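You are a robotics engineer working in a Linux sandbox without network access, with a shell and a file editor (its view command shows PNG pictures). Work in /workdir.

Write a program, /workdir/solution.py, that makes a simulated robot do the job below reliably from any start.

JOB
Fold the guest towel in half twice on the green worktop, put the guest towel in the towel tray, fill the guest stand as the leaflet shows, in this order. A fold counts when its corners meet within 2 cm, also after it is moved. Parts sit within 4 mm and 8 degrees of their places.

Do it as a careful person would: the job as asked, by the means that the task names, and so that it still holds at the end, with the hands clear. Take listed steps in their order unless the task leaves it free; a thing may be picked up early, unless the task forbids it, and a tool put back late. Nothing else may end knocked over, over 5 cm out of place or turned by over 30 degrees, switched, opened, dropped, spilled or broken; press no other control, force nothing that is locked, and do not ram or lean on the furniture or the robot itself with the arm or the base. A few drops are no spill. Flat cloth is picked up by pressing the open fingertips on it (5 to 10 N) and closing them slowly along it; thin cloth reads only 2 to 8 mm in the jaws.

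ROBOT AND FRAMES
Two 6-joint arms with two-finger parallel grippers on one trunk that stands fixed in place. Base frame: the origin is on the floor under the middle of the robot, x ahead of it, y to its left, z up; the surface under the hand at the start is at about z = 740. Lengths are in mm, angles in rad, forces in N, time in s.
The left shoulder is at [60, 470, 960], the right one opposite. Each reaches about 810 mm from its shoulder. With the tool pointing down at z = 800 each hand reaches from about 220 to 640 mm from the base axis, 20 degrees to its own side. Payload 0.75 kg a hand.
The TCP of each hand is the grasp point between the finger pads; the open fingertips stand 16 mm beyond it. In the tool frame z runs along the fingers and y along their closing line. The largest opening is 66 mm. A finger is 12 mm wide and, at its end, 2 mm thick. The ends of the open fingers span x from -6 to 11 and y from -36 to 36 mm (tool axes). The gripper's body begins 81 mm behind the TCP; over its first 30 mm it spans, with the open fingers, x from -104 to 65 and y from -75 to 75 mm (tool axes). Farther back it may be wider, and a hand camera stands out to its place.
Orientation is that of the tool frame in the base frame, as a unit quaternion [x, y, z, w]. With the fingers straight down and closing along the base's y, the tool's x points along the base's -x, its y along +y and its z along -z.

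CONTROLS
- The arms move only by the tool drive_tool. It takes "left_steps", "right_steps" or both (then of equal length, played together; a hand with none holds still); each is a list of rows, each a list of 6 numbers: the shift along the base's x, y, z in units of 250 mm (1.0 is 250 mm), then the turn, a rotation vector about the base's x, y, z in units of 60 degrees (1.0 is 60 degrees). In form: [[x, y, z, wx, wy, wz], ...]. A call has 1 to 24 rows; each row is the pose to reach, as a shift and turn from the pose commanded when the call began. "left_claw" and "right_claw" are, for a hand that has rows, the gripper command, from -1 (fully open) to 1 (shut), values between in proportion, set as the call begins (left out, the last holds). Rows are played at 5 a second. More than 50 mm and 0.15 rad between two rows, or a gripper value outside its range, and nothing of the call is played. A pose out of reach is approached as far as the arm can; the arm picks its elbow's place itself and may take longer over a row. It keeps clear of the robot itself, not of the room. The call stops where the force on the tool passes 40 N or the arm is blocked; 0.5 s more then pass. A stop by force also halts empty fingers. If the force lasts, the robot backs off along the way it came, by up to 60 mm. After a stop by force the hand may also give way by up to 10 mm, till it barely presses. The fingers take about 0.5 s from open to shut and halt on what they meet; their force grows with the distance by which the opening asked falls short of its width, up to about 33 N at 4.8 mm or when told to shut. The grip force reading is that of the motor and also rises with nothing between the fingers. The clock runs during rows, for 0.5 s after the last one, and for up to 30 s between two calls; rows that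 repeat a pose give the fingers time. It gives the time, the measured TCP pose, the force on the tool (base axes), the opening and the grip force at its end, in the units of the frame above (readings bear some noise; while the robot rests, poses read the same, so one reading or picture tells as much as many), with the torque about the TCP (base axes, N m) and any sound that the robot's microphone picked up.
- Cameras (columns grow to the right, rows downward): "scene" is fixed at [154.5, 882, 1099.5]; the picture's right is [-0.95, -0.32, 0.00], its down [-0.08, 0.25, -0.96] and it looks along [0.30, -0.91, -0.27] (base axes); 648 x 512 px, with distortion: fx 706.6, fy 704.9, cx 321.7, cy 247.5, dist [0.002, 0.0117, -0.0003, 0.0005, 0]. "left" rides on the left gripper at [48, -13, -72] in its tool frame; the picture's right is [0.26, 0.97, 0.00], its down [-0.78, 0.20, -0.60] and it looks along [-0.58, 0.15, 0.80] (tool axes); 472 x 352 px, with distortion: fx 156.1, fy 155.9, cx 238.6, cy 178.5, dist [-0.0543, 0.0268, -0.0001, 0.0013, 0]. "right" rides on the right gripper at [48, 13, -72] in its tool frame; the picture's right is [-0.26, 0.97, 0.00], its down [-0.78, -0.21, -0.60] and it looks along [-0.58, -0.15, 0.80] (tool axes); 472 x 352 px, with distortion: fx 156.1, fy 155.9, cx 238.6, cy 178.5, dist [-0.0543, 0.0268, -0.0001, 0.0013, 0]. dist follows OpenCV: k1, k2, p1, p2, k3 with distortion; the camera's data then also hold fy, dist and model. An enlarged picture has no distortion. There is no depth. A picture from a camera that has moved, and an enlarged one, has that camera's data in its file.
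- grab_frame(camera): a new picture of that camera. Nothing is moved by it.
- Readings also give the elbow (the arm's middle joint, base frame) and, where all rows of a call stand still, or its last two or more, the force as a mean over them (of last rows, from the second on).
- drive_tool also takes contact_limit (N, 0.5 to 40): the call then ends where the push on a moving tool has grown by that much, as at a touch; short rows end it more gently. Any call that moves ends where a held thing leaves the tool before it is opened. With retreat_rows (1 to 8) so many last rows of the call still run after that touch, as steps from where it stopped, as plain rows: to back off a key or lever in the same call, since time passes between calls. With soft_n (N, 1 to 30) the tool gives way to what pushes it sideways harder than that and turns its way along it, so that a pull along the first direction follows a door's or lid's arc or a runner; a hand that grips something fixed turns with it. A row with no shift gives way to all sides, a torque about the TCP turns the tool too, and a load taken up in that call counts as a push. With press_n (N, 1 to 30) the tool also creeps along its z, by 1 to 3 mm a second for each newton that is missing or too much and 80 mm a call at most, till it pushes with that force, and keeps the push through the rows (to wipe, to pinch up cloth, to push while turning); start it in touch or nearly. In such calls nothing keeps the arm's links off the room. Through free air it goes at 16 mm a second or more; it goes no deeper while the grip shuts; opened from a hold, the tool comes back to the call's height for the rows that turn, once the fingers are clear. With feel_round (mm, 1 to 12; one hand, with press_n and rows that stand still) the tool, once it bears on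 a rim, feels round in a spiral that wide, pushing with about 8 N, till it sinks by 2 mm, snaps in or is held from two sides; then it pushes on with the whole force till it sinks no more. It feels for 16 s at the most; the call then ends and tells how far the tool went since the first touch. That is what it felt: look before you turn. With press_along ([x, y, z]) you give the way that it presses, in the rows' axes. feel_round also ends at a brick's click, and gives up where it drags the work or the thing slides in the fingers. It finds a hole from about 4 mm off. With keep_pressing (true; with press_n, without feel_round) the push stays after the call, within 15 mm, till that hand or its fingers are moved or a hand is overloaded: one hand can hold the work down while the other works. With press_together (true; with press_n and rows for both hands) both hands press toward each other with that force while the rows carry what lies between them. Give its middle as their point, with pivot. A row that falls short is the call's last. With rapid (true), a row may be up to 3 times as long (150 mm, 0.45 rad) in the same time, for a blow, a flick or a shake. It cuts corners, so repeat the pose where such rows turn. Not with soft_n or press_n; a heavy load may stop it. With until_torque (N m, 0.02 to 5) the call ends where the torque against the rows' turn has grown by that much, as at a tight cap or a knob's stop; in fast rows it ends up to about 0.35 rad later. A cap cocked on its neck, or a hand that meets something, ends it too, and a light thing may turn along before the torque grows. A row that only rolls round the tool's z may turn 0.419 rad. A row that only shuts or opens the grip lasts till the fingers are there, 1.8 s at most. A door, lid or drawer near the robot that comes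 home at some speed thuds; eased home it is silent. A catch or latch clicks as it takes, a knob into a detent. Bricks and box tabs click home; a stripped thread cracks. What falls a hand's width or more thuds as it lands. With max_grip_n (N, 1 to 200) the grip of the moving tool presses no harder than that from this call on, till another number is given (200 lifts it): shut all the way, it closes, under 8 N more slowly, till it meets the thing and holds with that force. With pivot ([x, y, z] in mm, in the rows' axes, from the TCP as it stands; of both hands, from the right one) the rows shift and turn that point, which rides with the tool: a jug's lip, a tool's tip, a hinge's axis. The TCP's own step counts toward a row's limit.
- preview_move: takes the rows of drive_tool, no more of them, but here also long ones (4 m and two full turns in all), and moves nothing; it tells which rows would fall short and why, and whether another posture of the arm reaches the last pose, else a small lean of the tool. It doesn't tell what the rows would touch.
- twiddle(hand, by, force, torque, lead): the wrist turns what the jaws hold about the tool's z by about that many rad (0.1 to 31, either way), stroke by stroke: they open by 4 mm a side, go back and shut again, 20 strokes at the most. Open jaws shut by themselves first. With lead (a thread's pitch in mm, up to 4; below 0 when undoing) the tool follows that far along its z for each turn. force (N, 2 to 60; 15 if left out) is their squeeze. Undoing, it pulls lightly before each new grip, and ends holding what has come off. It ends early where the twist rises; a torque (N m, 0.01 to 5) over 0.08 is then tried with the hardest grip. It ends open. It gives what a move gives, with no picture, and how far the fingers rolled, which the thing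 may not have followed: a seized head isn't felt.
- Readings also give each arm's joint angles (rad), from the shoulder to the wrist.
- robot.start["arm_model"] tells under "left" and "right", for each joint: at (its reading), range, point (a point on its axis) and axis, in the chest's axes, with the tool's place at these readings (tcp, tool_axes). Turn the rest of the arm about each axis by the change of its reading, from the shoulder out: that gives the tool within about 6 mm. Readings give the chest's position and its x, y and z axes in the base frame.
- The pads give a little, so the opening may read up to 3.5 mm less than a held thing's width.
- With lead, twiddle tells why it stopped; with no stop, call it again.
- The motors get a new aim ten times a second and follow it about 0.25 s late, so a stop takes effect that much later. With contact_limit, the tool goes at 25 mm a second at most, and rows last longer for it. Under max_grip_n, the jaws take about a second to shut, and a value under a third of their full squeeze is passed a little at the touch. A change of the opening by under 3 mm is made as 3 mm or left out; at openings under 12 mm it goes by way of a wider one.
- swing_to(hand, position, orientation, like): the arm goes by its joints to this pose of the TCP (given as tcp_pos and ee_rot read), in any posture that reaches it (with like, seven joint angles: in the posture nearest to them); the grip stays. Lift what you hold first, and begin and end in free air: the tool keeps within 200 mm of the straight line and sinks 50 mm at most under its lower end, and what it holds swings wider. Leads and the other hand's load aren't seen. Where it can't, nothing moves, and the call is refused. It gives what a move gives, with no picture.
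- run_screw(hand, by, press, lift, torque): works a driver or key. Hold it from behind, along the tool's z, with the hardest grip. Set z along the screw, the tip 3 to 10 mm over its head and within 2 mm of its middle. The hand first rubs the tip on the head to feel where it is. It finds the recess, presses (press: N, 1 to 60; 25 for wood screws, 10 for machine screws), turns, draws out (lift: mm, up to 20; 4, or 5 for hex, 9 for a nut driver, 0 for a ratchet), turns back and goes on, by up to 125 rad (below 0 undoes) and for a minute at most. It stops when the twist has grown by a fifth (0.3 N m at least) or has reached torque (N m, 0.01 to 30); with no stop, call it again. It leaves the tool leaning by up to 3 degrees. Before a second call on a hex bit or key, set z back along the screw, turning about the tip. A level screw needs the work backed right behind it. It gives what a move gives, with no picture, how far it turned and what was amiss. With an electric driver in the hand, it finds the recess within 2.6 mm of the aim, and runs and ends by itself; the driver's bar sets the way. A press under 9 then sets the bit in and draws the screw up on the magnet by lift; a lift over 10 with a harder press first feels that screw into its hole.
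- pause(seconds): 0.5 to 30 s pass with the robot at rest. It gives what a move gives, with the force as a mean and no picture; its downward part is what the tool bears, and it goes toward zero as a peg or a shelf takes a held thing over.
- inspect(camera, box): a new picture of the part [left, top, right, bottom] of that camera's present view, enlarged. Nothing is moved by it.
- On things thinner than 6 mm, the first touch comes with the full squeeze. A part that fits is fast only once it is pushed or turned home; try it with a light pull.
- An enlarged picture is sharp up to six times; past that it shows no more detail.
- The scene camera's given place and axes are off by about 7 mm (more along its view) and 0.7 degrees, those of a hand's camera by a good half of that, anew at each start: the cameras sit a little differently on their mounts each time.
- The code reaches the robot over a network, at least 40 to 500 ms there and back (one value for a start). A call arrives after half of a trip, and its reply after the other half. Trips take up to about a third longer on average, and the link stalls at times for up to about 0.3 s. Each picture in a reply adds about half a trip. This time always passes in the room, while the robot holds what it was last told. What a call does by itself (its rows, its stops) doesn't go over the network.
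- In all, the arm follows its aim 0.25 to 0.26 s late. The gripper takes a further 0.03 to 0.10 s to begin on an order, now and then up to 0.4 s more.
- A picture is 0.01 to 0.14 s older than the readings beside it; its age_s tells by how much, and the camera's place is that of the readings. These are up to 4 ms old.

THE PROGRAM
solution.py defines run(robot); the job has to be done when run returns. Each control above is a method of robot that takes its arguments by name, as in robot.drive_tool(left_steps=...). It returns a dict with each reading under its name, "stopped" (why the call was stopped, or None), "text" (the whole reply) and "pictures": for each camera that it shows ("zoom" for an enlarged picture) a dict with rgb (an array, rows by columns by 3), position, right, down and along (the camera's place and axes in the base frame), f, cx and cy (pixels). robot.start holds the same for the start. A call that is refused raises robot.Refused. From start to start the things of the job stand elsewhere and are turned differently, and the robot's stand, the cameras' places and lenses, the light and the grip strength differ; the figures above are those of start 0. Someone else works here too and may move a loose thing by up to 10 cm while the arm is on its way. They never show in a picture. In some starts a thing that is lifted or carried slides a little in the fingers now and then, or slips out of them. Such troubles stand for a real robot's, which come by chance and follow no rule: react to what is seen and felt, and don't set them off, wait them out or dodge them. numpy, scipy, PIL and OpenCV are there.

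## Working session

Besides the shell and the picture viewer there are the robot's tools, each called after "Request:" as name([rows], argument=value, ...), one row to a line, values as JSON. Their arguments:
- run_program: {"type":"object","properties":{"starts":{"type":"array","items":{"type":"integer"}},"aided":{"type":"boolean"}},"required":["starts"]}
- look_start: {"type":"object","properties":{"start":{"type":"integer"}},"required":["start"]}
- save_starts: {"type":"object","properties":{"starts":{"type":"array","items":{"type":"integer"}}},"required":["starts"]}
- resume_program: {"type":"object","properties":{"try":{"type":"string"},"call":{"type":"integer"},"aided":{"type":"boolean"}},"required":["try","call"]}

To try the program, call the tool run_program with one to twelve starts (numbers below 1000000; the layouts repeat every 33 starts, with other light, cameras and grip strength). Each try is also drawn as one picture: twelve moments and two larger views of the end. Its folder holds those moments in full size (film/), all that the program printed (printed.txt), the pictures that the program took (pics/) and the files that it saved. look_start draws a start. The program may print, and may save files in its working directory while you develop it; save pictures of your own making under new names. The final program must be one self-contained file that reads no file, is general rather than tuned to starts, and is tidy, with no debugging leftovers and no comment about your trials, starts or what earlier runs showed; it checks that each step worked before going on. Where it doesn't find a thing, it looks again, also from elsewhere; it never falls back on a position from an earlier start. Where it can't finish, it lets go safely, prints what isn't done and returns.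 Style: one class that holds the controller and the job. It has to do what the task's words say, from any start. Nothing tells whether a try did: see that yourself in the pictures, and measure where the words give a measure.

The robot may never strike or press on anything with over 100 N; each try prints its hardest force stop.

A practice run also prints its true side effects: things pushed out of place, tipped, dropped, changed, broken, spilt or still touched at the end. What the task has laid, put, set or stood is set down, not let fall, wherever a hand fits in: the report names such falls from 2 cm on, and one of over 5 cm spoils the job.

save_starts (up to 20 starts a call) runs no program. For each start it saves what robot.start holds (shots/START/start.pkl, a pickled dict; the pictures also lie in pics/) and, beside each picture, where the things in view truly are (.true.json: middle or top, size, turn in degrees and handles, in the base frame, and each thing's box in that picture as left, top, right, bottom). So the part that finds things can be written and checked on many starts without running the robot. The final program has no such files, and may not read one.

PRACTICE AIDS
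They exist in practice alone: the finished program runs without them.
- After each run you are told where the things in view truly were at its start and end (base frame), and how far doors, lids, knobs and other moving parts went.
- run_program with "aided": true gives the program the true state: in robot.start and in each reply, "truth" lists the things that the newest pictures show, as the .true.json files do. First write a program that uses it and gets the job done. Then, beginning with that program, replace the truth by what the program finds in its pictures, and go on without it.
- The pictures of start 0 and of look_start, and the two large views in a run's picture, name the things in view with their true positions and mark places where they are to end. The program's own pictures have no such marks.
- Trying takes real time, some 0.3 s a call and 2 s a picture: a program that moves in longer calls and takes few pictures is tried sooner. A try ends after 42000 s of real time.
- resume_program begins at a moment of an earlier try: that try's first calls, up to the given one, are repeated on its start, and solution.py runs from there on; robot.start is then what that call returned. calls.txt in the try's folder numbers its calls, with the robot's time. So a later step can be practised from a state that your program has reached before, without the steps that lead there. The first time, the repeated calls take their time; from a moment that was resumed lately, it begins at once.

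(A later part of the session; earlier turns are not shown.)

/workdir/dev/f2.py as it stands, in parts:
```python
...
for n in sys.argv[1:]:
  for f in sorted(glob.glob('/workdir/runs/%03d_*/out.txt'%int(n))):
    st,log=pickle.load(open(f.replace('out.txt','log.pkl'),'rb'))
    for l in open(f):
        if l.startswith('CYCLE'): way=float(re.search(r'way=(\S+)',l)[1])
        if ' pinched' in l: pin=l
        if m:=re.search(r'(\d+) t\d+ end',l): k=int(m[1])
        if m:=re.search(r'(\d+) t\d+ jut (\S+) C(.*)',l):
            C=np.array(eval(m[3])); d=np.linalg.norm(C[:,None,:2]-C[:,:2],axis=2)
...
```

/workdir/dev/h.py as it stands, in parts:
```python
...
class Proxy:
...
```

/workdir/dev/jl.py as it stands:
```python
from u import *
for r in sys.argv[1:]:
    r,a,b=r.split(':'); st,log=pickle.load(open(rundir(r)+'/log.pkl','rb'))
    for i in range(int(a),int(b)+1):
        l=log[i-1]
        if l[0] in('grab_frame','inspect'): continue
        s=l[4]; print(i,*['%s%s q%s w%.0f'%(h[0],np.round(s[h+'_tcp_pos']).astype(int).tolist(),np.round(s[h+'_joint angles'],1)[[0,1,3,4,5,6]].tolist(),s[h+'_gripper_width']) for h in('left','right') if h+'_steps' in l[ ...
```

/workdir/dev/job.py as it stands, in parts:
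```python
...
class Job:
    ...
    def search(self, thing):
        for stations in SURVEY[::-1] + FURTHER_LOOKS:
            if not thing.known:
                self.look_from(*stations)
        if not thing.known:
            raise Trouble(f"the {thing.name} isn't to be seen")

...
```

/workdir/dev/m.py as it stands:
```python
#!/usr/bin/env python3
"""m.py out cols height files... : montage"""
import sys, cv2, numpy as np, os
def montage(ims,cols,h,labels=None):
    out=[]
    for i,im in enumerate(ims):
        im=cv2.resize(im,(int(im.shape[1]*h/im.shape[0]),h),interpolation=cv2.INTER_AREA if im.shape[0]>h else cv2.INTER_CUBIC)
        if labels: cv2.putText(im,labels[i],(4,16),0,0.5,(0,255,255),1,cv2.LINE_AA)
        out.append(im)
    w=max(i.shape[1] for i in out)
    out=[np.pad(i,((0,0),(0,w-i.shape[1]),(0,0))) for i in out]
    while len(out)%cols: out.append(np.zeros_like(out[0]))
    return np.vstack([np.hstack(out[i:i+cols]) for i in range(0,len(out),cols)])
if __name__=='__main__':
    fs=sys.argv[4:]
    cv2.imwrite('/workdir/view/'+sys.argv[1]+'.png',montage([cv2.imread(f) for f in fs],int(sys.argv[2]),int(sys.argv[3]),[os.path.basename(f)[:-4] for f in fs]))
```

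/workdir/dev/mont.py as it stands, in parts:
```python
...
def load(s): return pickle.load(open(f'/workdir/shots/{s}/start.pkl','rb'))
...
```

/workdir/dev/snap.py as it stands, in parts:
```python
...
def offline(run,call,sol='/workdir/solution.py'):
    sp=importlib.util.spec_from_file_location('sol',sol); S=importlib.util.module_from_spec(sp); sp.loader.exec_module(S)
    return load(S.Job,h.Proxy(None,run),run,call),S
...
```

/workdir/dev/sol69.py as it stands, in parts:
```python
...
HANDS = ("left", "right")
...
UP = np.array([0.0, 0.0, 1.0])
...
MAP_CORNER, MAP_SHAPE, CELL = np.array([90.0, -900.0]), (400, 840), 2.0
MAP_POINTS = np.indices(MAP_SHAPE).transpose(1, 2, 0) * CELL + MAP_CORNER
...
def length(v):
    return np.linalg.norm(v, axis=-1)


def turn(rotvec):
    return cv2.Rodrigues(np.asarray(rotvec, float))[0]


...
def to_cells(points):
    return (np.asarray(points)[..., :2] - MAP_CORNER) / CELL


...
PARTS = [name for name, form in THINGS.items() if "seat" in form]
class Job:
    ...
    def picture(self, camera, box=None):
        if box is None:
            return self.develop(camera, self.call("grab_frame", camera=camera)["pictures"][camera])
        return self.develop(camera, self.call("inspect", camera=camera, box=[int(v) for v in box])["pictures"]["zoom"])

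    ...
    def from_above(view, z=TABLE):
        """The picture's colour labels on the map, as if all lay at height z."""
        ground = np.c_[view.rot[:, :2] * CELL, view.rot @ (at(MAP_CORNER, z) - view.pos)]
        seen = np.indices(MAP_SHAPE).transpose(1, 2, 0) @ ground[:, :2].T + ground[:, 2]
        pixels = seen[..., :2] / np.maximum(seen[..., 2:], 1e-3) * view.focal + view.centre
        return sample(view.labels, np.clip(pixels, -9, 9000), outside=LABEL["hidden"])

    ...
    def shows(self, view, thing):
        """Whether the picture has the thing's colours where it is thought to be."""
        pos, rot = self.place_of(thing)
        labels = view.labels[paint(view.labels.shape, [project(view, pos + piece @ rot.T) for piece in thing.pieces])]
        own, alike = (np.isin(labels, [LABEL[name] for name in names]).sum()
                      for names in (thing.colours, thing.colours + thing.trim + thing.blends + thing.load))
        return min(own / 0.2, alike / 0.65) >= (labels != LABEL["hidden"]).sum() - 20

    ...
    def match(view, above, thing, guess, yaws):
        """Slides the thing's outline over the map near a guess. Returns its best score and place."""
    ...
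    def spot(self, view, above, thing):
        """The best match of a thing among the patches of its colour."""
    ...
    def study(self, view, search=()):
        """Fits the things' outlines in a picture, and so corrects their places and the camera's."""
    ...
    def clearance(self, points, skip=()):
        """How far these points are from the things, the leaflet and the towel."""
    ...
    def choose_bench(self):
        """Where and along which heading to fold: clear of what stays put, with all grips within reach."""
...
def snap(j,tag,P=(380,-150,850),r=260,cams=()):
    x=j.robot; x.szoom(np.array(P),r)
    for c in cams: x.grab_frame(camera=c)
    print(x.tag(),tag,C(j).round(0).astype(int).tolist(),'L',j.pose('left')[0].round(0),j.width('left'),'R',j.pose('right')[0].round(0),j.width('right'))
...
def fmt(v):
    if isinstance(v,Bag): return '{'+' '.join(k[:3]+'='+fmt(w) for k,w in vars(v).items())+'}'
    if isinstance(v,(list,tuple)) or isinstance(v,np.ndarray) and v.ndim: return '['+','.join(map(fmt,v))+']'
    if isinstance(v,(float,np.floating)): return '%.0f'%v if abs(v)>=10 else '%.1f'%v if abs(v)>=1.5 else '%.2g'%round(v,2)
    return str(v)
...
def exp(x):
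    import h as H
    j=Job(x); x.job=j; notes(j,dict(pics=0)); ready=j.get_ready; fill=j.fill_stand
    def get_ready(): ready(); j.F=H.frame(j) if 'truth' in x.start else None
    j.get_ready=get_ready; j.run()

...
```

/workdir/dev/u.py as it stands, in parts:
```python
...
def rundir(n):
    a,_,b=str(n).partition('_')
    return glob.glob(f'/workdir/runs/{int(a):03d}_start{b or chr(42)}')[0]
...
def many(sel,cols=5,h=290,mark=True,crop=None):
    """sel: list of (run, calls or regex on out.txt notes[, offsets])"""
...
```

View /workdir/view/a.png

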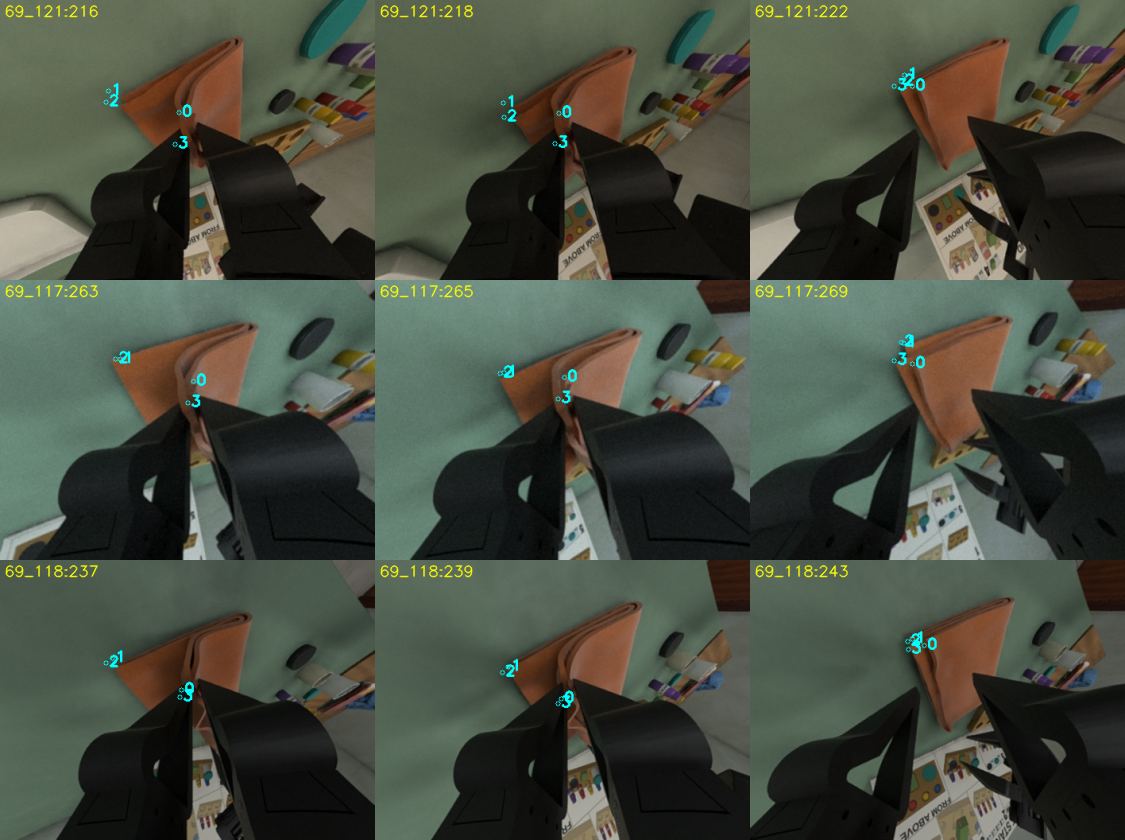

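```bash
cd /workdir/dev; cat > f3.py <<'E'
from u import *
import re,glob
from scipy.spatial.transform import Rotation as R
for n in sys.argv[1:]:
  for f in sorted(glob.glob('/workdir/runs/%03d_*/out.txt'%int(n))):
    st,log=pickle.load(open(f.replace('out.txt','log.pkl'),'rb'))
    for l in open(f):
        if l.startswith('CYCLE'): way=float(re.search(r'way=(\S+)',l)[1])
        if m:=re.search(r'hover (\S+) C(.*)',l): hv=m
        if m:=re.search(r'back (\S+) C(.*)',l): bk=m
        if m:=re.search(r'(\d+) t\d+ pressed (\S+)',l): pr=m
        if m:=re.search(r'(\d+) t\d+ jut (\S+) C(.*)',l):
            C=np.array(eval(m[3])); d=np.linalg.norm(C[:,None,:2]-C[:,:2],axis=2)
            if d.max()>150: continue
            o=np.argsort(C[:,2]); C=C[o]; H=np.array(eval(hv[2]))[o]; hc=np.array(eval(hv[1])[1]); K=np.array(eval(bk[2]))[o]; kc=eval(bk[1])[0]
            B=R.from_rotvec([0,0,way]).as_matrix(); k=int(pr[1]); p=lambda i:np.array(log[i-1][4]['right_tcp_pos'])
            F=lambda v:','.join('%d'%round(x) for x in v).ljust(7 if len(v)==2 else 9)
            print(f.split('/')[3][1:].replace('start','').ljust(6),m[1].rjust(4),'j2%4d'%eval(m[2])[1],'lo',F(H[3,:2]-hc),'up',F(H[2,:2]-hc),'pr',F(eval(pr[2])[1]),'sc',F((p(k+4)-p(k))@B),'foot',F(K[0,:2]-kc) if kc else None,'h2',F(K[2]-K[0]),'h3',F(K[3]-K[0]),'|',F(C[2,:2]-C[0,:2]),F(C[3,:2]-C[0,:2]))
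E
python3 f3.py 67 69
```

```text
Traceback (most recent call last):
  File "/workdir/dev/f3.py", line 15, in <module>
    o=np.argsort(C[:,2]); C=C[o]; H=np.array(eval(hv[2]))[o]; hc=np.array(eval(hv[1])[1]); K=np.array(eval(bk[2]))[o]; kc=eval(bk[1])[0]
                                                                          ~~~~~~~~~~~^^^
IndexError: list index out of range
```

```bash
cd /workdir/dev; sed -i "s/if m:=re.search(r'hover (\\\\S+) C(.\*)',l): hv=m/if (m:=re.search(r'hover (\\\\S+) C(.*)',l)) and len(eval(m[1]))>1: hv=m/" f3.py; python3 f3.py 67 69
```

```text
67_52   386 j2   0 lo 7,-1    up -1,-15  pr 1,-1,0    sc 2,-8,-4   foot 0,10    h2 -2,16,49  h3 6,22,45   | -8,-7   8,-4   
67_52   694 j2  -7 lo 4,-3    up -3,-12  pr 0,-1,0    sc 3,-9,-4   foot 0,4     h2 -6,21,47  h3 -1,27,46  | -7,-10  7,-7   
67_57   279 j2   2 lo 1,0     up 0,-14   pr 1,0,-1    sc 5,-9,0    foot 2,11    h2 -1,20,49  h3 1,28,40   | -3,-8   -3,5   
67_57   574 j2   1 lo 1,0     up 2,-8    pr 1,0,0     sc 3,2,-2    foot 2,4     h2 -1,26,48  h3 -4,35,40  | -4,1    -2,15  
67_59   249 j2   0 lo 0,-1    up -3,-10  pr -2,-2,-1  sc 3,-8,-3   foot 1,4     h2 6,23,57   h3 2,29,46   | 1,-6    7,9    
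67_59   477 j2   1 lo 1,0     up -3,-11  pr 1,0,-1    sc 3,-6,-3   foot 1,10    h2 3,16,51   h3 7,29,40   | -5,-7   8,-3   
67_62   281 j2   0 lo 1,0     up -2,-10  pr 0,2,1     sc 0,-4,-3   foot 1,8     h2 -1,21,50  h3 3,28,43   | -1,-4   3,6    
67_62   565 j2   2 lo 1,0     up 0,-13   pr 0,-1,2    sc 1,-6,-4   foot 1,11    h2 3,16,53   h3 7,22,52   | -3,-9   5,-6   
67_65   310 j2  -1 lo 1,-1    up 0,-17   pr 1,4,0     sc 6,0,-3    foot 0,7     h2 -9,26,48  h3 -1,37,43  | -2,-11  2,0    
69_100  263 j2   0 lo 2,0     up -1,-12  pr 1,-1,0    sc 4,-12,-3  foot -1,8    h2 3,24,50   h3 2,34,36   | 4,-5    5,8    
69_105  483 j2   0 lo 0,-2    up 16,-13  pr -1,-3,-1  sc 4,-1,-3   foot 1,9     h2 0,23,52   h3 2,27,52   | -2,-7   5,-1   
69_109  269 j2  -2 lo 0,-2    up -1,-15  pr 0,-1,-1   sc 7,-2,-3   foot 0,9     h2 -3,22,48  h3 2,28,42   | 0,-7    6,4    
69_117  269 j2 -15 lo 1,-2    up 0,-8    pr 0,0,2     sc 2,-8,-4   foot 0,7     h2 3,16,61   h3 8,32,42   | 5,-20   11,-8  
69_117  419 j2 -13 lo 3,-2    up -2,-10  pr -1,0,1    sc 3,-11,-4  foot 1,9     h2 5,16,53   h3 5,19,55   | 10,-14  18,-9  
69_117  862 j2  -1 lo 0,-1    up 3,-14   pr 0,3,1     sc 5,-4,-3   foot 0,11    h2 5,16,51   h3 15,26,40  | 9,-16   19,-6  
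69_117 1068 j2  -8 lo 2,-3    up 12,-4   pr 0,0,2     sc 2,-8,-4   foot -2,1    h2 14,32,53  h3 11,32,48  | 16,-14  16,2   
69_117 1215 j2   1 lo 1,-2    up 8,-16   pr 2,-1,1    sc 3,-13,-4  foot -1,12   h2 5,17,48   h3 3,27,43   | 3,-6    4,6    
69_118  243 j2  -2 lo 2,-2    up 6,-11   pr 1,-1,0    sc 4,-10,-4  foot -1,6    h2 11,19,52  h3 8,22,52   | 3,-10   2,5    
69_121  222 j2 -14 lo 0,-2    up -1,-10  pr 0,0,-3    sc 1,-9,0    foot -1,5    h2 5,15,63   h3 2,29,45   | 0,-17   1,-3   
69_121  635 j2 -13 lo -2,-4   up 1,-13   pr -1,0,-3   sc 1,-5,-1   foot 0,7     h2 5,17,59   h3 6,30,42   | 3,-20   3,-13  
69_121  796 j2 -15 lo 0,-2    up 11,-10  pr 1,0,-3    sc 1,-9,-1   foot -1,6    h2 10,14,67  h3 6,29,49   | 6,-21   5,-8   
69_121 1298 j2  -7 lo 0,-2    up -2,-12  pr 1,1,-4    sc 1,-9,1    foot -1,9    h2 13,12,62  h3 8,26,45   | -1,-17  4,-11  
69_121 1615 j2  -3 lo 5,0     up -5,-15  pr 1,2,-4    sc 2,-8,1    foot 1,12    h2 1,15,61   h3 8,21,47   | -12,-12 0,-1   
69_127  228 j2  -5 lo 2,1     up 1,-8    pr 0,-1,1    sc 3,-13,-3  foot 0,7     h2 4,23,52   h3 3,32,38   | 3,-13   7,1    
69_127  455 j2  -4 lo 0,0     up 12,-13  pr 0,0,0     sc 4,-12,-4  foot -1,9    h2 0,22,50   h3 0,30,45   | 6,-5    6,4    
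69_127  975 j2   0 lo 2,0     up -3,-13  pr -1,-2,-1  sc 3,-11,-4  foot 2,11    h2 0,18,48   h3 3,23,48   | -2,-9   3,-3   
69_131  270 j2 -16 lo -2,-3   up 1,-6    pr 0,-2,-1   sc 4,-9,-4   foot -3,7    h2 10,19,63  h3 4,35,46   | 3,-8    1,5    
69_131  772 j2   1 lo 0,-2    up -2,-14  pr 0,-2,-1   sc 3,-7,-3   foot -2,7    h2 -1,19,48  h3 0,25,45   | -2,-3   5,4    
```

```bash
cd /workdir/dev; sed -n '/^205 /,/^219 /p' ../runs/069_start105/out.txt | cut -c1-190; sed -n '/^1453 /,/^1460 /p' ../runs/069_start121/out.txt | cut -c1-190; sed -n '/^637 /,/^666 /p;/^796 /,/^806 /p' ../runs/069_start127/out.txt | cut -c1-170; python3 -c "
from u import *
many([('69_105',[208,209]),('69_121',[1456,1457]),('69_127',[640,641,799,800])],4,230)"
```

```text
205 t430 dump [[[245,-62],2.2],[[513,82],2.9],[[392,-318],9.2],[[637,-156],3.4]] C[[84,-151,10],[53,117,9],[-146,95,3],[-109,-178,10]]
209 t436 hover [[-149,96],[-114,-176]] C[[84,-151,10],[53,117,9],[-146,95,3],[-109,-178,10]]
212 t441 dump [[[245,-63],2.4],[[513,81],3.1],[[391,-321],10],[[637,-156],3.8]] C[[84,-151,10],[53,117,9],[-146,95,3],[-109,-178,10]]
216 t447 hover [[-149,96],[-115,-176]] C[[84,-151,10],[53,117,9],[-146,95,3],[-109,-178,10]]
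219 t451 dump [[[245,-64],2.3],[[513,81],3.0],[[393,-320],8.7],[[636,-156],3.5]] C[[84,-151,10],[53,117,9],[-146,95,3],[-109,-178,10]]
1453 t2551 dump [[[434,27],7.7],[[577,78],7.8],[[600,58],11],[[491,54],14],[[627,-146],3.0],[[431,41],10],[[362,-214],12]] C[[50,-148,10],[72,57,28],[33,45,3],[-110,-149,8]]
1457 t2556 hover [[20,68],[-99,-128]] C[[50,-148,10],[72,57,28],[33,45,3],[-110,-149,8]]
1460 t2559 dump [[[434,27],7.9],[[577,78],8.2],[[598,56],13],[[492,55],14],[[627,-146],2.9],[[362,-214],11],[[431,40],13]] C[[50,-148,10],[72,57,28],[33,45,3],[-110,-149,8]]
637 t1005 dump [[[540,-311],2.9],[[465,82],3.2],[[299,-169],3.5],[[687,-69],3.7]] C[[-104,-184,3],[-141,91,3],[59,122,10],[54,-154,12]]
641 t1009 hover [[-142,93],[-104,-182]] C[[-104,-184,3],[-141,91,3],[59,122,10],[54,-154,12]]
646 t1016 pressed [[2.6,-4.6,4.1],[0.2,1,1.1]]
648 t1020 missed  l0{1:[21,-31,29]} r3.7{0:[23,3,8]}
654 t1025 dump [[[451,68],3.3],[[296,-189],3.4],[[537,-323],3.6],[[679,-83],3.3]] C[[-119,-188,3],[-159,82,3],[41,120,10],[43,-155,12]]
658 t1029 hover [[-159,85],[-118,-187]] C[[-119,-188,3],[-159,82,3],[41,120,10],[43,-155,12]]
664 t1037 pressed [[1,0.1,5.7],[0.8,-0.4,1]]
666 t1041 missed  l0{1:[29,-27,26]} r3.8{0:[19,2,9]}
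796 t1267 dump [[[304,-191],3.4],[[548,-328],4.0],[[479,87],5.4],[[690,-76],8.0]] C[[90,119,3],[58,-141,12],[-112,-201,3],[-155,73,3]]
800 t1271 hover [[-155,76],[-113,-200]] C[[90,119,3],[58,-141,12],[-112,-201,3],[-155,73,3]]
804 t1277 pressed [[2.9,-2.4,5.7],[0.1,-1.7,0.5]]
806 t1281 missed  l0{3:[26,-30,29]} r3.8{2:[20,3,10]}
```

View /workdir/view/a.png

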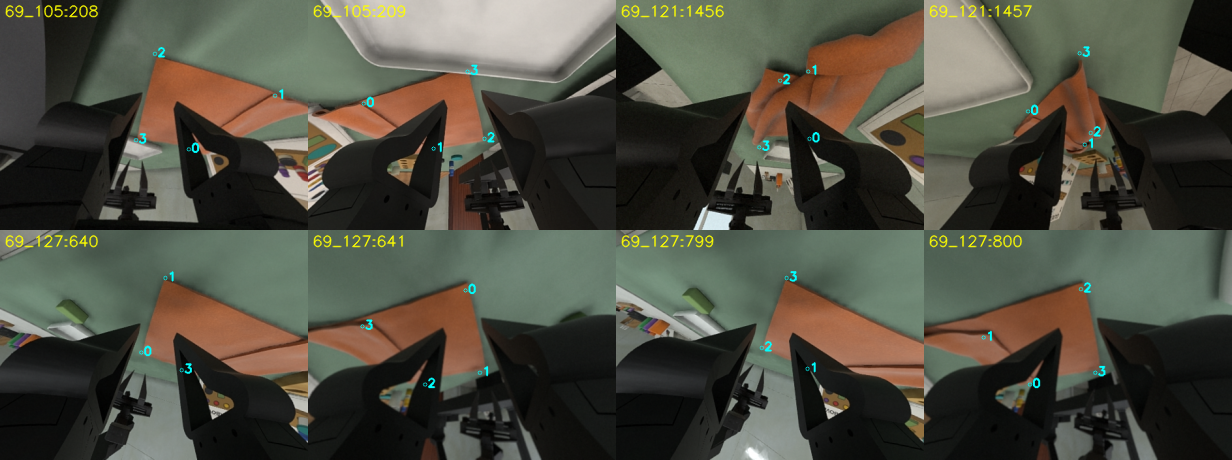

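```bash
cd /workdir/dev; cat > dp.py <<'E'
import sys,re,glob,numpy as np
for n in sys.argv[1:]:
  for f in sorted(glob.glob('/workdir/runs/%03d_*/out.txt'%int(n))):
    o=[]
    for l in open(f):
        if l.startswith('CYCLE'): way=re.search(r'way=(\S+)',l)[1]; new=1
        if (m:=re.search(r'dump .* C(.*)',l)) and new:
            new=0; C=np.array(eval(m[1])); H=C[np.argsort(C[:,0])[:2]]; H=H[np.argsort(-H[:,1])]; d=H[0]-H[1]
            o.append('(%d,%d %.2f%s)'%(*H.mean(0)[:2],np.arctan2(-d[0],d[1]),'' if abs(np.linalg.norm(d)-278)<6 else ' BAD'))
    print(f.split('/')[3][1:].replace('start',''),way,*o)
E
python3 dp.py 60 67 69; sed -n '/stowed/,$p' ../runs/069_start127/out.txt | sed -n 2,24p | cut -c1-110; python3 - <<'E'
from u import *
st,log=pickle.load(open(rundir('69_127')+'/log.pkl','rb')); last={}
for i,l in enumerate(log):
    for t in l[2].get('truth',[]):
        if t['name'] in('wrapped guest soap','red miniature','guest stand') and i>1100:
            c=np.array(t['centre'])
            if t['name'] not in last or np.linalg.norm(c-last[t['name']])>4: last[t['name']]=c; print(i+1,t['name'][-5:],c.astype(int).tolist(),t.get('yaw'),t.get('tilt',''),end=' | ')
E
```

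```text
60_48 0.5 (-114,-52 0.13) (-118,-32 0.12)
60_56 0.6 (-91,-93 -0.18 BAD) (-121,-30 0.11) (-94,6 0.01)
60_58 0.6 (-123,-42 0.14) (-27,-49 -0.35 BAD) (-76,-5 -0.04)
60_63 0.4 (-100,-21 0.11) (-115,-38 0.13)
60_64 0.6 (-107,-10 0.00)
60_78 0.6 (-42,3 -0.04 BAD) (-121,-35 0.12) (-112,-19 0.10)
67_52 0.6 (-118,-40 0.16) (-122,-29 0.11)
67_54 0.9
67_57 0.6 (-116,-79 0.26) (-112,4 0.01)
67_59 0.6 (-111,-25 0.08) (-111,-24 0.13)
67_62 0.6 (-81,-33 -0.02) (-114,-34 0.12)
67_65 0.6 (-88,-3 -0.02)
69_100 0.8 (-76,-33 0.04)
69_105 0.4 (-127,-41 0.13) (-135,-34 0.09) (-122,-22 0.04)
69_109 0.7 (-119,-46 0.17)
69_117 0.7 (-110,-25 0.06) (-113,-24 0.10) (-43,-12 -0.15 BAD) (-117,-66 0.22) (-130,-36 0.14) (-122,-48 0.14)
69_118 0.6 (-134,-19 0.08)
69_121 0.3 (-124,-39 0.12) (-135,-43 0.12) (-119,-40 0.12) (-128,-53 0.15) (-108,-18 0.05) (-98,-36 0.10) (-117,-44 0.07) (-127,-58 0.16) (-38,-52 -0.64 BAD) (-117,-38 0.15)
69_127 0.9 (-105,-34 0.04) (-114,-51 0.16) (-122,-46 0.13) (-133,-64 0.16) (-103,-29 0.14)
69_131 0.6 (-62,-33 -0.13) (0,-25 -0.79 BAD) (-113,-24 0.06)
PLAN 1592.3 blue miniature left 13.7 0.33 stand False
   sunk -0.6
   put True [ 0.9 -0.1  0. ]
PLAN 1624.7 yellow miniature left 10.1 0.44 stand False
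   sunk 13.3
   sunk 0.6
   put True [1.  0.3 0. ]
PLAN 1657.6 red miniature left 8.0 0.55 stand False
   sunk -0.0
   put True [-0.4  0.2  0. ]
PLAN 1687.5 purple miniature left 6.4 0.77 stand False
   sunk 11.9
   sunk 12.8
   sunk -0.2
   put True [ 0.4 -1.7  0. ]
PLAN 1733.9 soap right 12.1 0.22 None False
Trying again: the soap wasn't where it had been
PLAN 1745.8 soap right 12.1 0.22 None False
   sunk -1.8
PLAN 1770.8 soap left 12.8 0.33 stand False
  STOP 1164 row 2 (left hand): the force on the tool passed its limit at 40 
Trying again: stopped in row 2 (left hand): the force on the tool passed its limit at 40 N (the readings are f
PLAN 1798.6 soap left 13.3 0.37 None False
1102  soap [330, -405, 754] -90.0 0 | 1102 ature [588, 146, 785] -122.0 0 | 1102 stand [550, 172, 751] -91.0 0 | 1123  soap [370, -365, 754] -91.0 0 | 1137  soap [316, 24, 854] -90.0 1 | 1139  soap [313, 27, 778] -91.0 0 | 1141  soap [312, 26, 767] -91.0 0 | 1143  soap [314, 30, 764] -90.0 1 | 1144  soap [314, 30, 759] -90.0 1 | 1145  soap [314, 30, 754] -90.0 0 | 1157  soap [599, 107, 849] -179.0 6 | 1159  soap [565, 120, 788] 180.0 91 | 1159 ature [586, 158, 788] -121.0 24 | 1161  soap [561, 119, 788] -179.0 90 | 1165  soap [562, 119, 878] -178.0 92 | 1166  soap [344, 69, 903] -179.0 93 | 1168  soap [341, 68, 804] -178.0 93 | 1170  soap [344, 70, 791] -178.0 93 | 1172  soap [344, 68, 787] -178.0 94 | 1174  soap [350, 65, 766] -171.0 90 | 1343  soap [512, 164, 867] -89.0 96 | 1345  soap [509, 169, 800] -90.0 92 | 1347  soap [512, 170, 791] -90.0 92 | 1350  soap [512, 168, 779] -90.0 92 | 1351  soap [513, 168, 774] -90.0 90 | 
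```

```bash
cd /workdir/dev; python3 jl.py 69_127:1146:1175 | cut -c1-150; python3 -c "
from u import *
many([('69_127',[1157,1159,1161,1174,1176,1178])],3,230)"
```

```text
1146 r[315, 31, 869] q[1.2, 0.8, 1.0, -0.3, 1.2, 1.2] w43  
1148 r[290, -434, 1015] q[0.2, -0.5, 2.2, -0.0, 1.3, 0.2] w66  
1149 l[308, 38, 854] q[1.2, 0.6, 1.5, -0.4, 1.0, 1.4] w54  
1151 l[313, 26, 801] q[1.2, 0.7, 1.5, -0.4, 0.9, 1.4] w54  
1153 l[311, 31, 796] q[1.2, 0.7, 1.5, -0.4, 0.8, 1.4] w54  
1154 l[311, 29, 781] q[1.2, 0.7, 1.5, -0.4, 0.8, 1.5] w54  
1155 l[310, 30, 776] q[1.2, 0.7, 1.5, -0.4, 0.8, 1.5] w54  
1156 l[310, 30, 775] q[1.2, 0.7, 1.5, -0.4, 0.8, 1.5] w31  
1157 l[598, 112, 873] q[0.5, 1.0, 0.6, 0.3, 1.3, -1.1] w31  
1159 l[568, 131, 793] q[0.5, 1.2, 0.6, 0.3, 1.4, -1.1] w32  
1161 l[564, 130, 786] q[0.5, 1.2, 0.5, 0.3, 1.4, -1.1] w32  ['(row 3: joint 2 at its end (1 is at the shoulder); short by 12.0 mm and 0.035 rad)']
1162 l[564, 129, 785] q[0.5, 1.2, 0.5, 0.3, 1.4, -1.1] w32  ['(row 1: joint 2 at its end (1 is at the shoulder); short by 18.0 mm and 0.017 rad)']
1163 l[564, 128, 782] q[0.5, 1.2, 0.6, 0.3, 1.4, -1.1] w32  ['(row 1: joint 2 at its end (1 is at the shoulder); short by 22.0 mm and 0.035 rad)']
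1164 l[564, 127, 783] q[0.5, 1.2, 0.6, 0.3, 1.4, -1.1] w32 row 2 (left hand): the force on the tool passed i ['(row 1: joint 2 at its end (1 is at the
1165 l[565, 128, 872] q[0.5, 1.0, 0.7, 0.3, 1.4, -1.1] w32  
1166 l[346, 79, 897] q[0.8, 0.4, 1.7, 0.3, 0.8, -0.9] w32  
1168 l[343, 78, 798] q[0.8, 0.5, 1.8, 0.4, 0.6, -1.0] w32  
1170 l[346, 81, 785] q[0.8, 0.6, 1.8, 0.5, 0.6, -1.1] w32  
1171 l[348, 79, 785] q[0.8, 0.6, 1.8, 0.5, 0.5, -1.1] w32  
1172 l[346, 79, 781] q[0.8, 0.6, 1.8, 0.5, 0.5, -1.1] w32  
1173 l[346, 79, 777] q[0.8, 0.6, 1.8, 0.5, 0.5, -1.1] w32  
1174 l[346, 79, 777] q[0.8, 0.6, 1.8, 0.5, 0.5, -1.1] w43  
1175 l[348, 77, 865] q[0.8, 0.4, 1.7, 0.4, 0.7, -0.9] w43  
```

View /workdir/view/a.png

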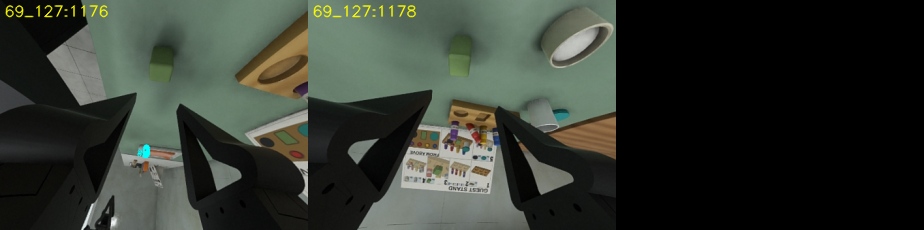

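```bash
cd /workdir/dev; time python3 snap.py sol69.py 69_127 $(seq 1118 1160) 1175 1177 1179; python3 - <<'E'
import snap,numpy as np
last=None
for c in range(1118,1161):
    j,S=snap.offline('69_127',c,'sol69.py'); e=j.estimate[j.things['stand'].slots]*[1,1,57.3]
    if last is None or np.abs(e-last).max()>2: print(c,e); last=e
E
```

```text
1118 [551.8 174.9 -90.3]
1150 [ 595.2  139.  -180.1]
real	1m43.458s
user	1m52.327s
sys	0m0.976s
```

```bash
cd /workdir/dev; python3 - <<'E'
import snap,numpy as np
j,S=snap.offline('69_127',1149,'sol69.py'); v=j.picture('left'); ab=j.from_above(v); t=j.things['stand']
print(j.spot(v,ab,t), j.match(v,ab,t,j.estimate[t.slots],[j.estimate[t.slots[2]]]), j.shows(v,t))
from u import *
many([('69_127',[1150,1158])],2,330)
E
```

```text
(np.float32(0.52007085), array([593.5, 135.2,  -3.1])) (np.float32(0.46094304), array([553.6, 173.2,  -1.6])) True
```

View /workdir/view/a.png

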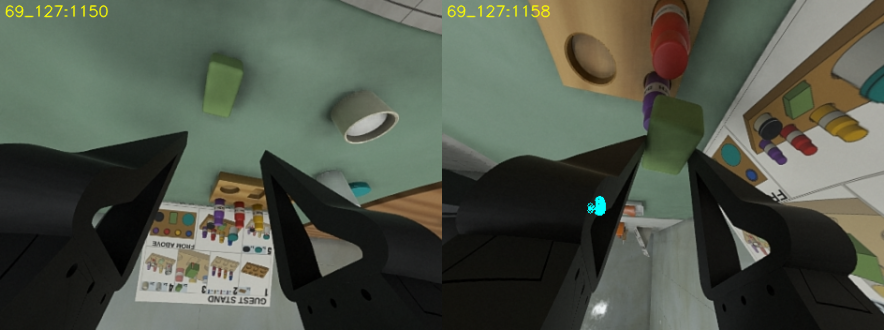

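```bash
cd /workdir/dev; cat > rp.py <<'E'
"""rp.py sol run: replays and tells estimates that jump away from the truth, and unseen stands"""
import sys,importlib.util,io,contextlib,h,numpy as np
sol,run=sys.argv[1:3]
sp=importlib.util.spec_from_file_location('sol',sol); S=importlib.util.module_from_spec(sp); sp.loader.exec_module(S)
x=h.Proxy(None,run); study=S.Job.study; fa=S.Job.find_again; out=[]; seen=[]
def f(j,view,search=()):
    B={n:j.estimate[t.slots].copy() for n,t in j.things.items() if t.known and not t.seated}; v=study(j,view,search); j.lv=v
    for n,b in B.items():
        t=j.things[n]; e=j.estimate[t.slots]; T=x.truths.get(h.NAME.get(n,n))
        if T and (S.length(e[:2]-b[:2])>10 or t.turns and abs(e[2]-b[2])>.15):
            c=np.array(T.get('centre',T.get('top')))[:2]
            if S.length(e[:2]-c)>S.length(b[:2]-c)+5 or t.turns and abs(e[2]-b[2])>.15: out.append('%d %s %d>%d %.1f'%(len(x.log),n[:9],S.length(b[:2]-c),S.length(e[:2]-c),e[2]-b[2]))
    return v
def g(j,hand,t):
    r=fa(j,hand,t)
    if t.name=='stand': e=j.lv.fitted.get('stand'); seen.append('%d'%(e.fit*10) if e else '-')
    return r
S.Job.study=f; S.Job.find_again=g
with contextlib.redirect_stdout(io.StringIO()):
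    try: S.exp(x)
    except h.EndOfLog: pass
print(run,len(x.log),'of',len(x.old),''.join(seen),out[:14])
E
time (for s in 127 109 100 118 131 105; do echo 69_$s; done | OMP_NUM_THREADS=1 xargs -P2 -n1 python3 rp.py sol69.py)
```

```text
69_109 668 of 668 91098997989 []
69_100 508 of 508 99910975910 ['56 soap 6>17 1.4', '74 soap 17>5 -1.4']
69_127 1482 of 1482 999--996108 ['1150 stand 4>54 -1.6', '1178 stand 55>3 1.6', '1178 soap 11>12 -1.4', '1182 soap 8>21 -0.0', '1229 soap 21>12 -1.4', '1233 soap 12>12 -0.3', '1235 soap 12>3 -1.5', '1238 soap 3>12 -1.3', '1239 soap 12>14 -0.4', '1242 soap 14>10 0.3', '1247 soap 10>48 -1.6', '1251 soap 48>15 0.3', '1255 soap 15>14 -0.2', '1270 soap 7>23 -0.0']
69_118 503 of 503 9971098688 []
69_105 723 of 723 999889799 ['187 soap 3>11 0.5', '204 tray 3>41 -1.6', '240 tray 41>4 -1.6', '240 soap 11>3 -0.5', '312 tray 4>41 -1.6', '333 tray 41>4 1.6', '510 red minia 2>13 0.0']
69_131 1042 of 1042 8998995999 ['99 soap 5>4 -1.3', '140 soap 4>5 1.3']
real	3m52.537s
user	7m27.310s
sys	0m1.006s
```

```bash
cd /workdir/dev; python3 jl.py 69_121:386:392 | cut -c1-190; python3 jl.py 69_121:403:404 | cut -c1-200; grep CYCLE ../runs/069_start117/out.txt | cut -c9-; python3 snap.py sol69.py 69_117 20; python3 snap.py sol69.py 69_121 20; python3 snap.py sol69.py 69_118 20; cat > bm.py <<'E'
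import snap,numpy as np,sys,cv2
ims=[]
for run in sys.argv[1:]:
    j,S=snap.offline(run,20); globals().update({k:v for k,v in vars(S).items() if k[0]!='_' and k!='run'})
    P=np.dstack([MAP_POINTS,np.full(MAP_SHAPE,745.)]); im=np.zeros((*MAP_SHAPE,3),np.uint8); im[j.ground.margin>0]=(90,140,90); im[j.clearance(P,PARTS+['towel'])<=0]=(200,200,200)
    b=j.choose_bench(); print(fmt(b)); c=lambda p:to_cells(p)[...,::-1].astype(np.int32)
    cv2.polylines(im,[c(b.middle+np.array([[-120,-150,0],[130,-150,0],[130,150,0],[-120,150,0]])@turn(UP*b.way).T)],True,(0,128,255))
    for h in HANDS:
        for r in(665,700): cv2.circle(im,tuple(map(int,c(j.arms[h].shoulder))),r//2,(255,0,0))
    ims.append(im[::-1,::-1][40:370,200:760])
cv2.imwrite('/workdir/view/a.png',np.hstack(ims))
E
python3 bm.py 69_117 69_121
```

```text
388 l[328, 61, 794] q[1.2, 0.5, 1.9, -1.1, 0.5, 0.5] w4 r[388, -157, 796] q[0.7, 0.4, 2.1, 0.8, 0.1, -2.0] w3  ["(row 6: the arm can't take that pose from this posture; short by 7.0 mm and 0
389 l[325, 62, 786] q[1.2, 0.6, 1.9, -1.1, 0.5, 0.5] w4 r[385, -156, 795] q[0.7, 0.4, 2.1, 1.0, 0.1, -2.2] w3  ["(row 1: the arm can't take that pose from this posture; short by 15.0 mm and 
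390 l[326, 60, 788] q[1.2, 0.6, 1.9, -1.0, 0.5, 0.5] w4 r[386, -157, 794] q[0.7, 0.4, 2.1, 1.1, 0.0, -2.3] w3  ["(row 1: the arm can't take that pose from this posture; short by 9.0 mm and 0
403 l[354, 66, 901] q[1.0, 0.4, 1.7, -0.2, 0.7, -0.4] w66 r[361, -165, 846] q[0.8, 0.2, 2.1, 3.0, -0.3, -2.6] w66  ['(row 1: joint 4 at its end (1 is at the shoulder); short by 27.0 mm and 0.122 rad)'
404 l[364, 68, 916] q[1.0, 0.4, 1.6, -0.1, 0.8, -0.5] w66 r[362, -163, 848] q[0.8, 0.2, 2.1, 3.0, -0.3, -2.6] w66  ['(row 1: joint 4 at its end (1 is at the shoulder); short by 33.0 mm and 0.122 rad)'
 {mid=[436,-84,740] way=0.6 mer=-41 roo=-17}
 {mid=[436,-84,740] way=0.6 mer=-41 roo=-17}
 {mid=[436,-84,740] way=0.6 mer=-41 roo=-17}
 {mid=[436,-84,740] way=0.6 mer=-41 roo=-17}
 {mid=[436,-84,740] way=0.6 mer=-41 roo=-17}
 {mid=[444,-164,740] way=0.7 mer=-40 roo=-9.7}
{mid=[436,-84,740] way=0.6 mer=-41 roo=-17}Traceback (most recent call last):
  File "/workdir/dev/bm.py", line 4, in <module>
    j,S=snap.offline(run,20); globals().update({k:v for k,v in vars(S).items() if k[0]!='_' and k!='run'})
        ^^^^^^^^^^^^
AttributeError: 'function' object has no attribute 'offline'
```

View /workdir/view/a.png

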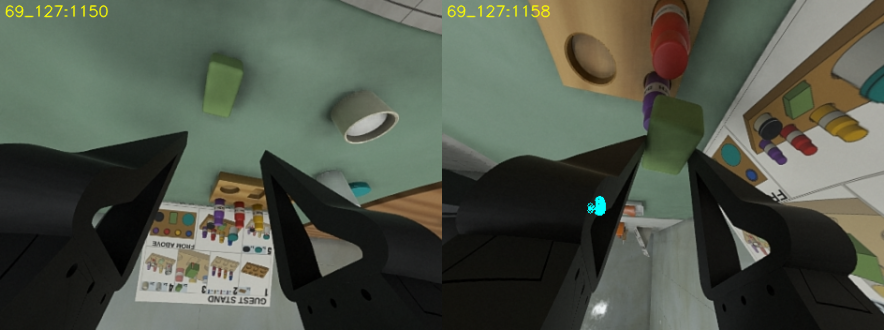

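```bash
cd /workdir/dev; sed -i 's/^import snap,/import snap as SN,/; s/snap.offline/SN.offline/' bm.py; python3 bm.py 69_117 69_121; python3 jl.py 69_121:405:409 | cut -c1-150
```

```text
{mid=[436,-84,740] way=0.6 mer=-41 roo=-17}
405 r[362, -158, 972] q[0.8, 0.0, 1.9, 3.1, -0.8, -2.6] w66  
406 r[301, -399, 1070] q[0.3, -0.3, 1.9, 0.0, 1.6, 0.3] w66  
407 l[299, 434, 1005] q[0.2, -0.4, 2.2, -0.1, 1.3, 0.2] w66 r[297, -431, 1008] q[0.2, -0.5, 2.2, -0.0, 1.3, 0.2] w66  Traceback (most recent call last):
  File "/workdir/dev/bm.py", line 5, in <module>
    P=np.dstack([MAP_POINTS,np.full(MAP_SHAPE,745.)]); im=np.zeros((*MAP_SHAPE,3),np.uint8); im[j.ground.margin>0]=(90,140,90); im[j.clearance(P,PARTS+['towel'])<=0]=(200,200,200)
                                                                                                ^^^^^^^^^^^^^^^
AttributeError: 'NoneType' object has no attribute 'margin'
```

View /workdir/view/a.png

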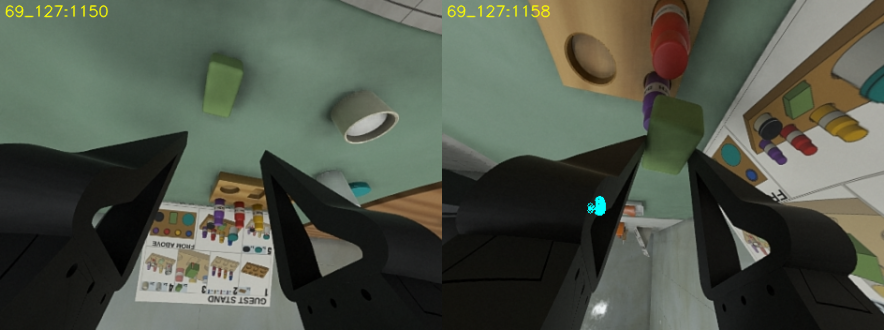

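```bash
cd /workdir/dev; sed -i 's/offline(run,20)/offline(run,30)/' bm.py; for s in 117 121 118 109 105 127 100 131; do python3 snap.py sol69.py 69_$s 30; done; python3 bm.py 69_117 69_121
```

```text
{mid=[436,-84,740] way=0.6 mer=-41 roo=-17}
{mid=[428,-44,740] way=0.3 mer=18 roo=27}
```

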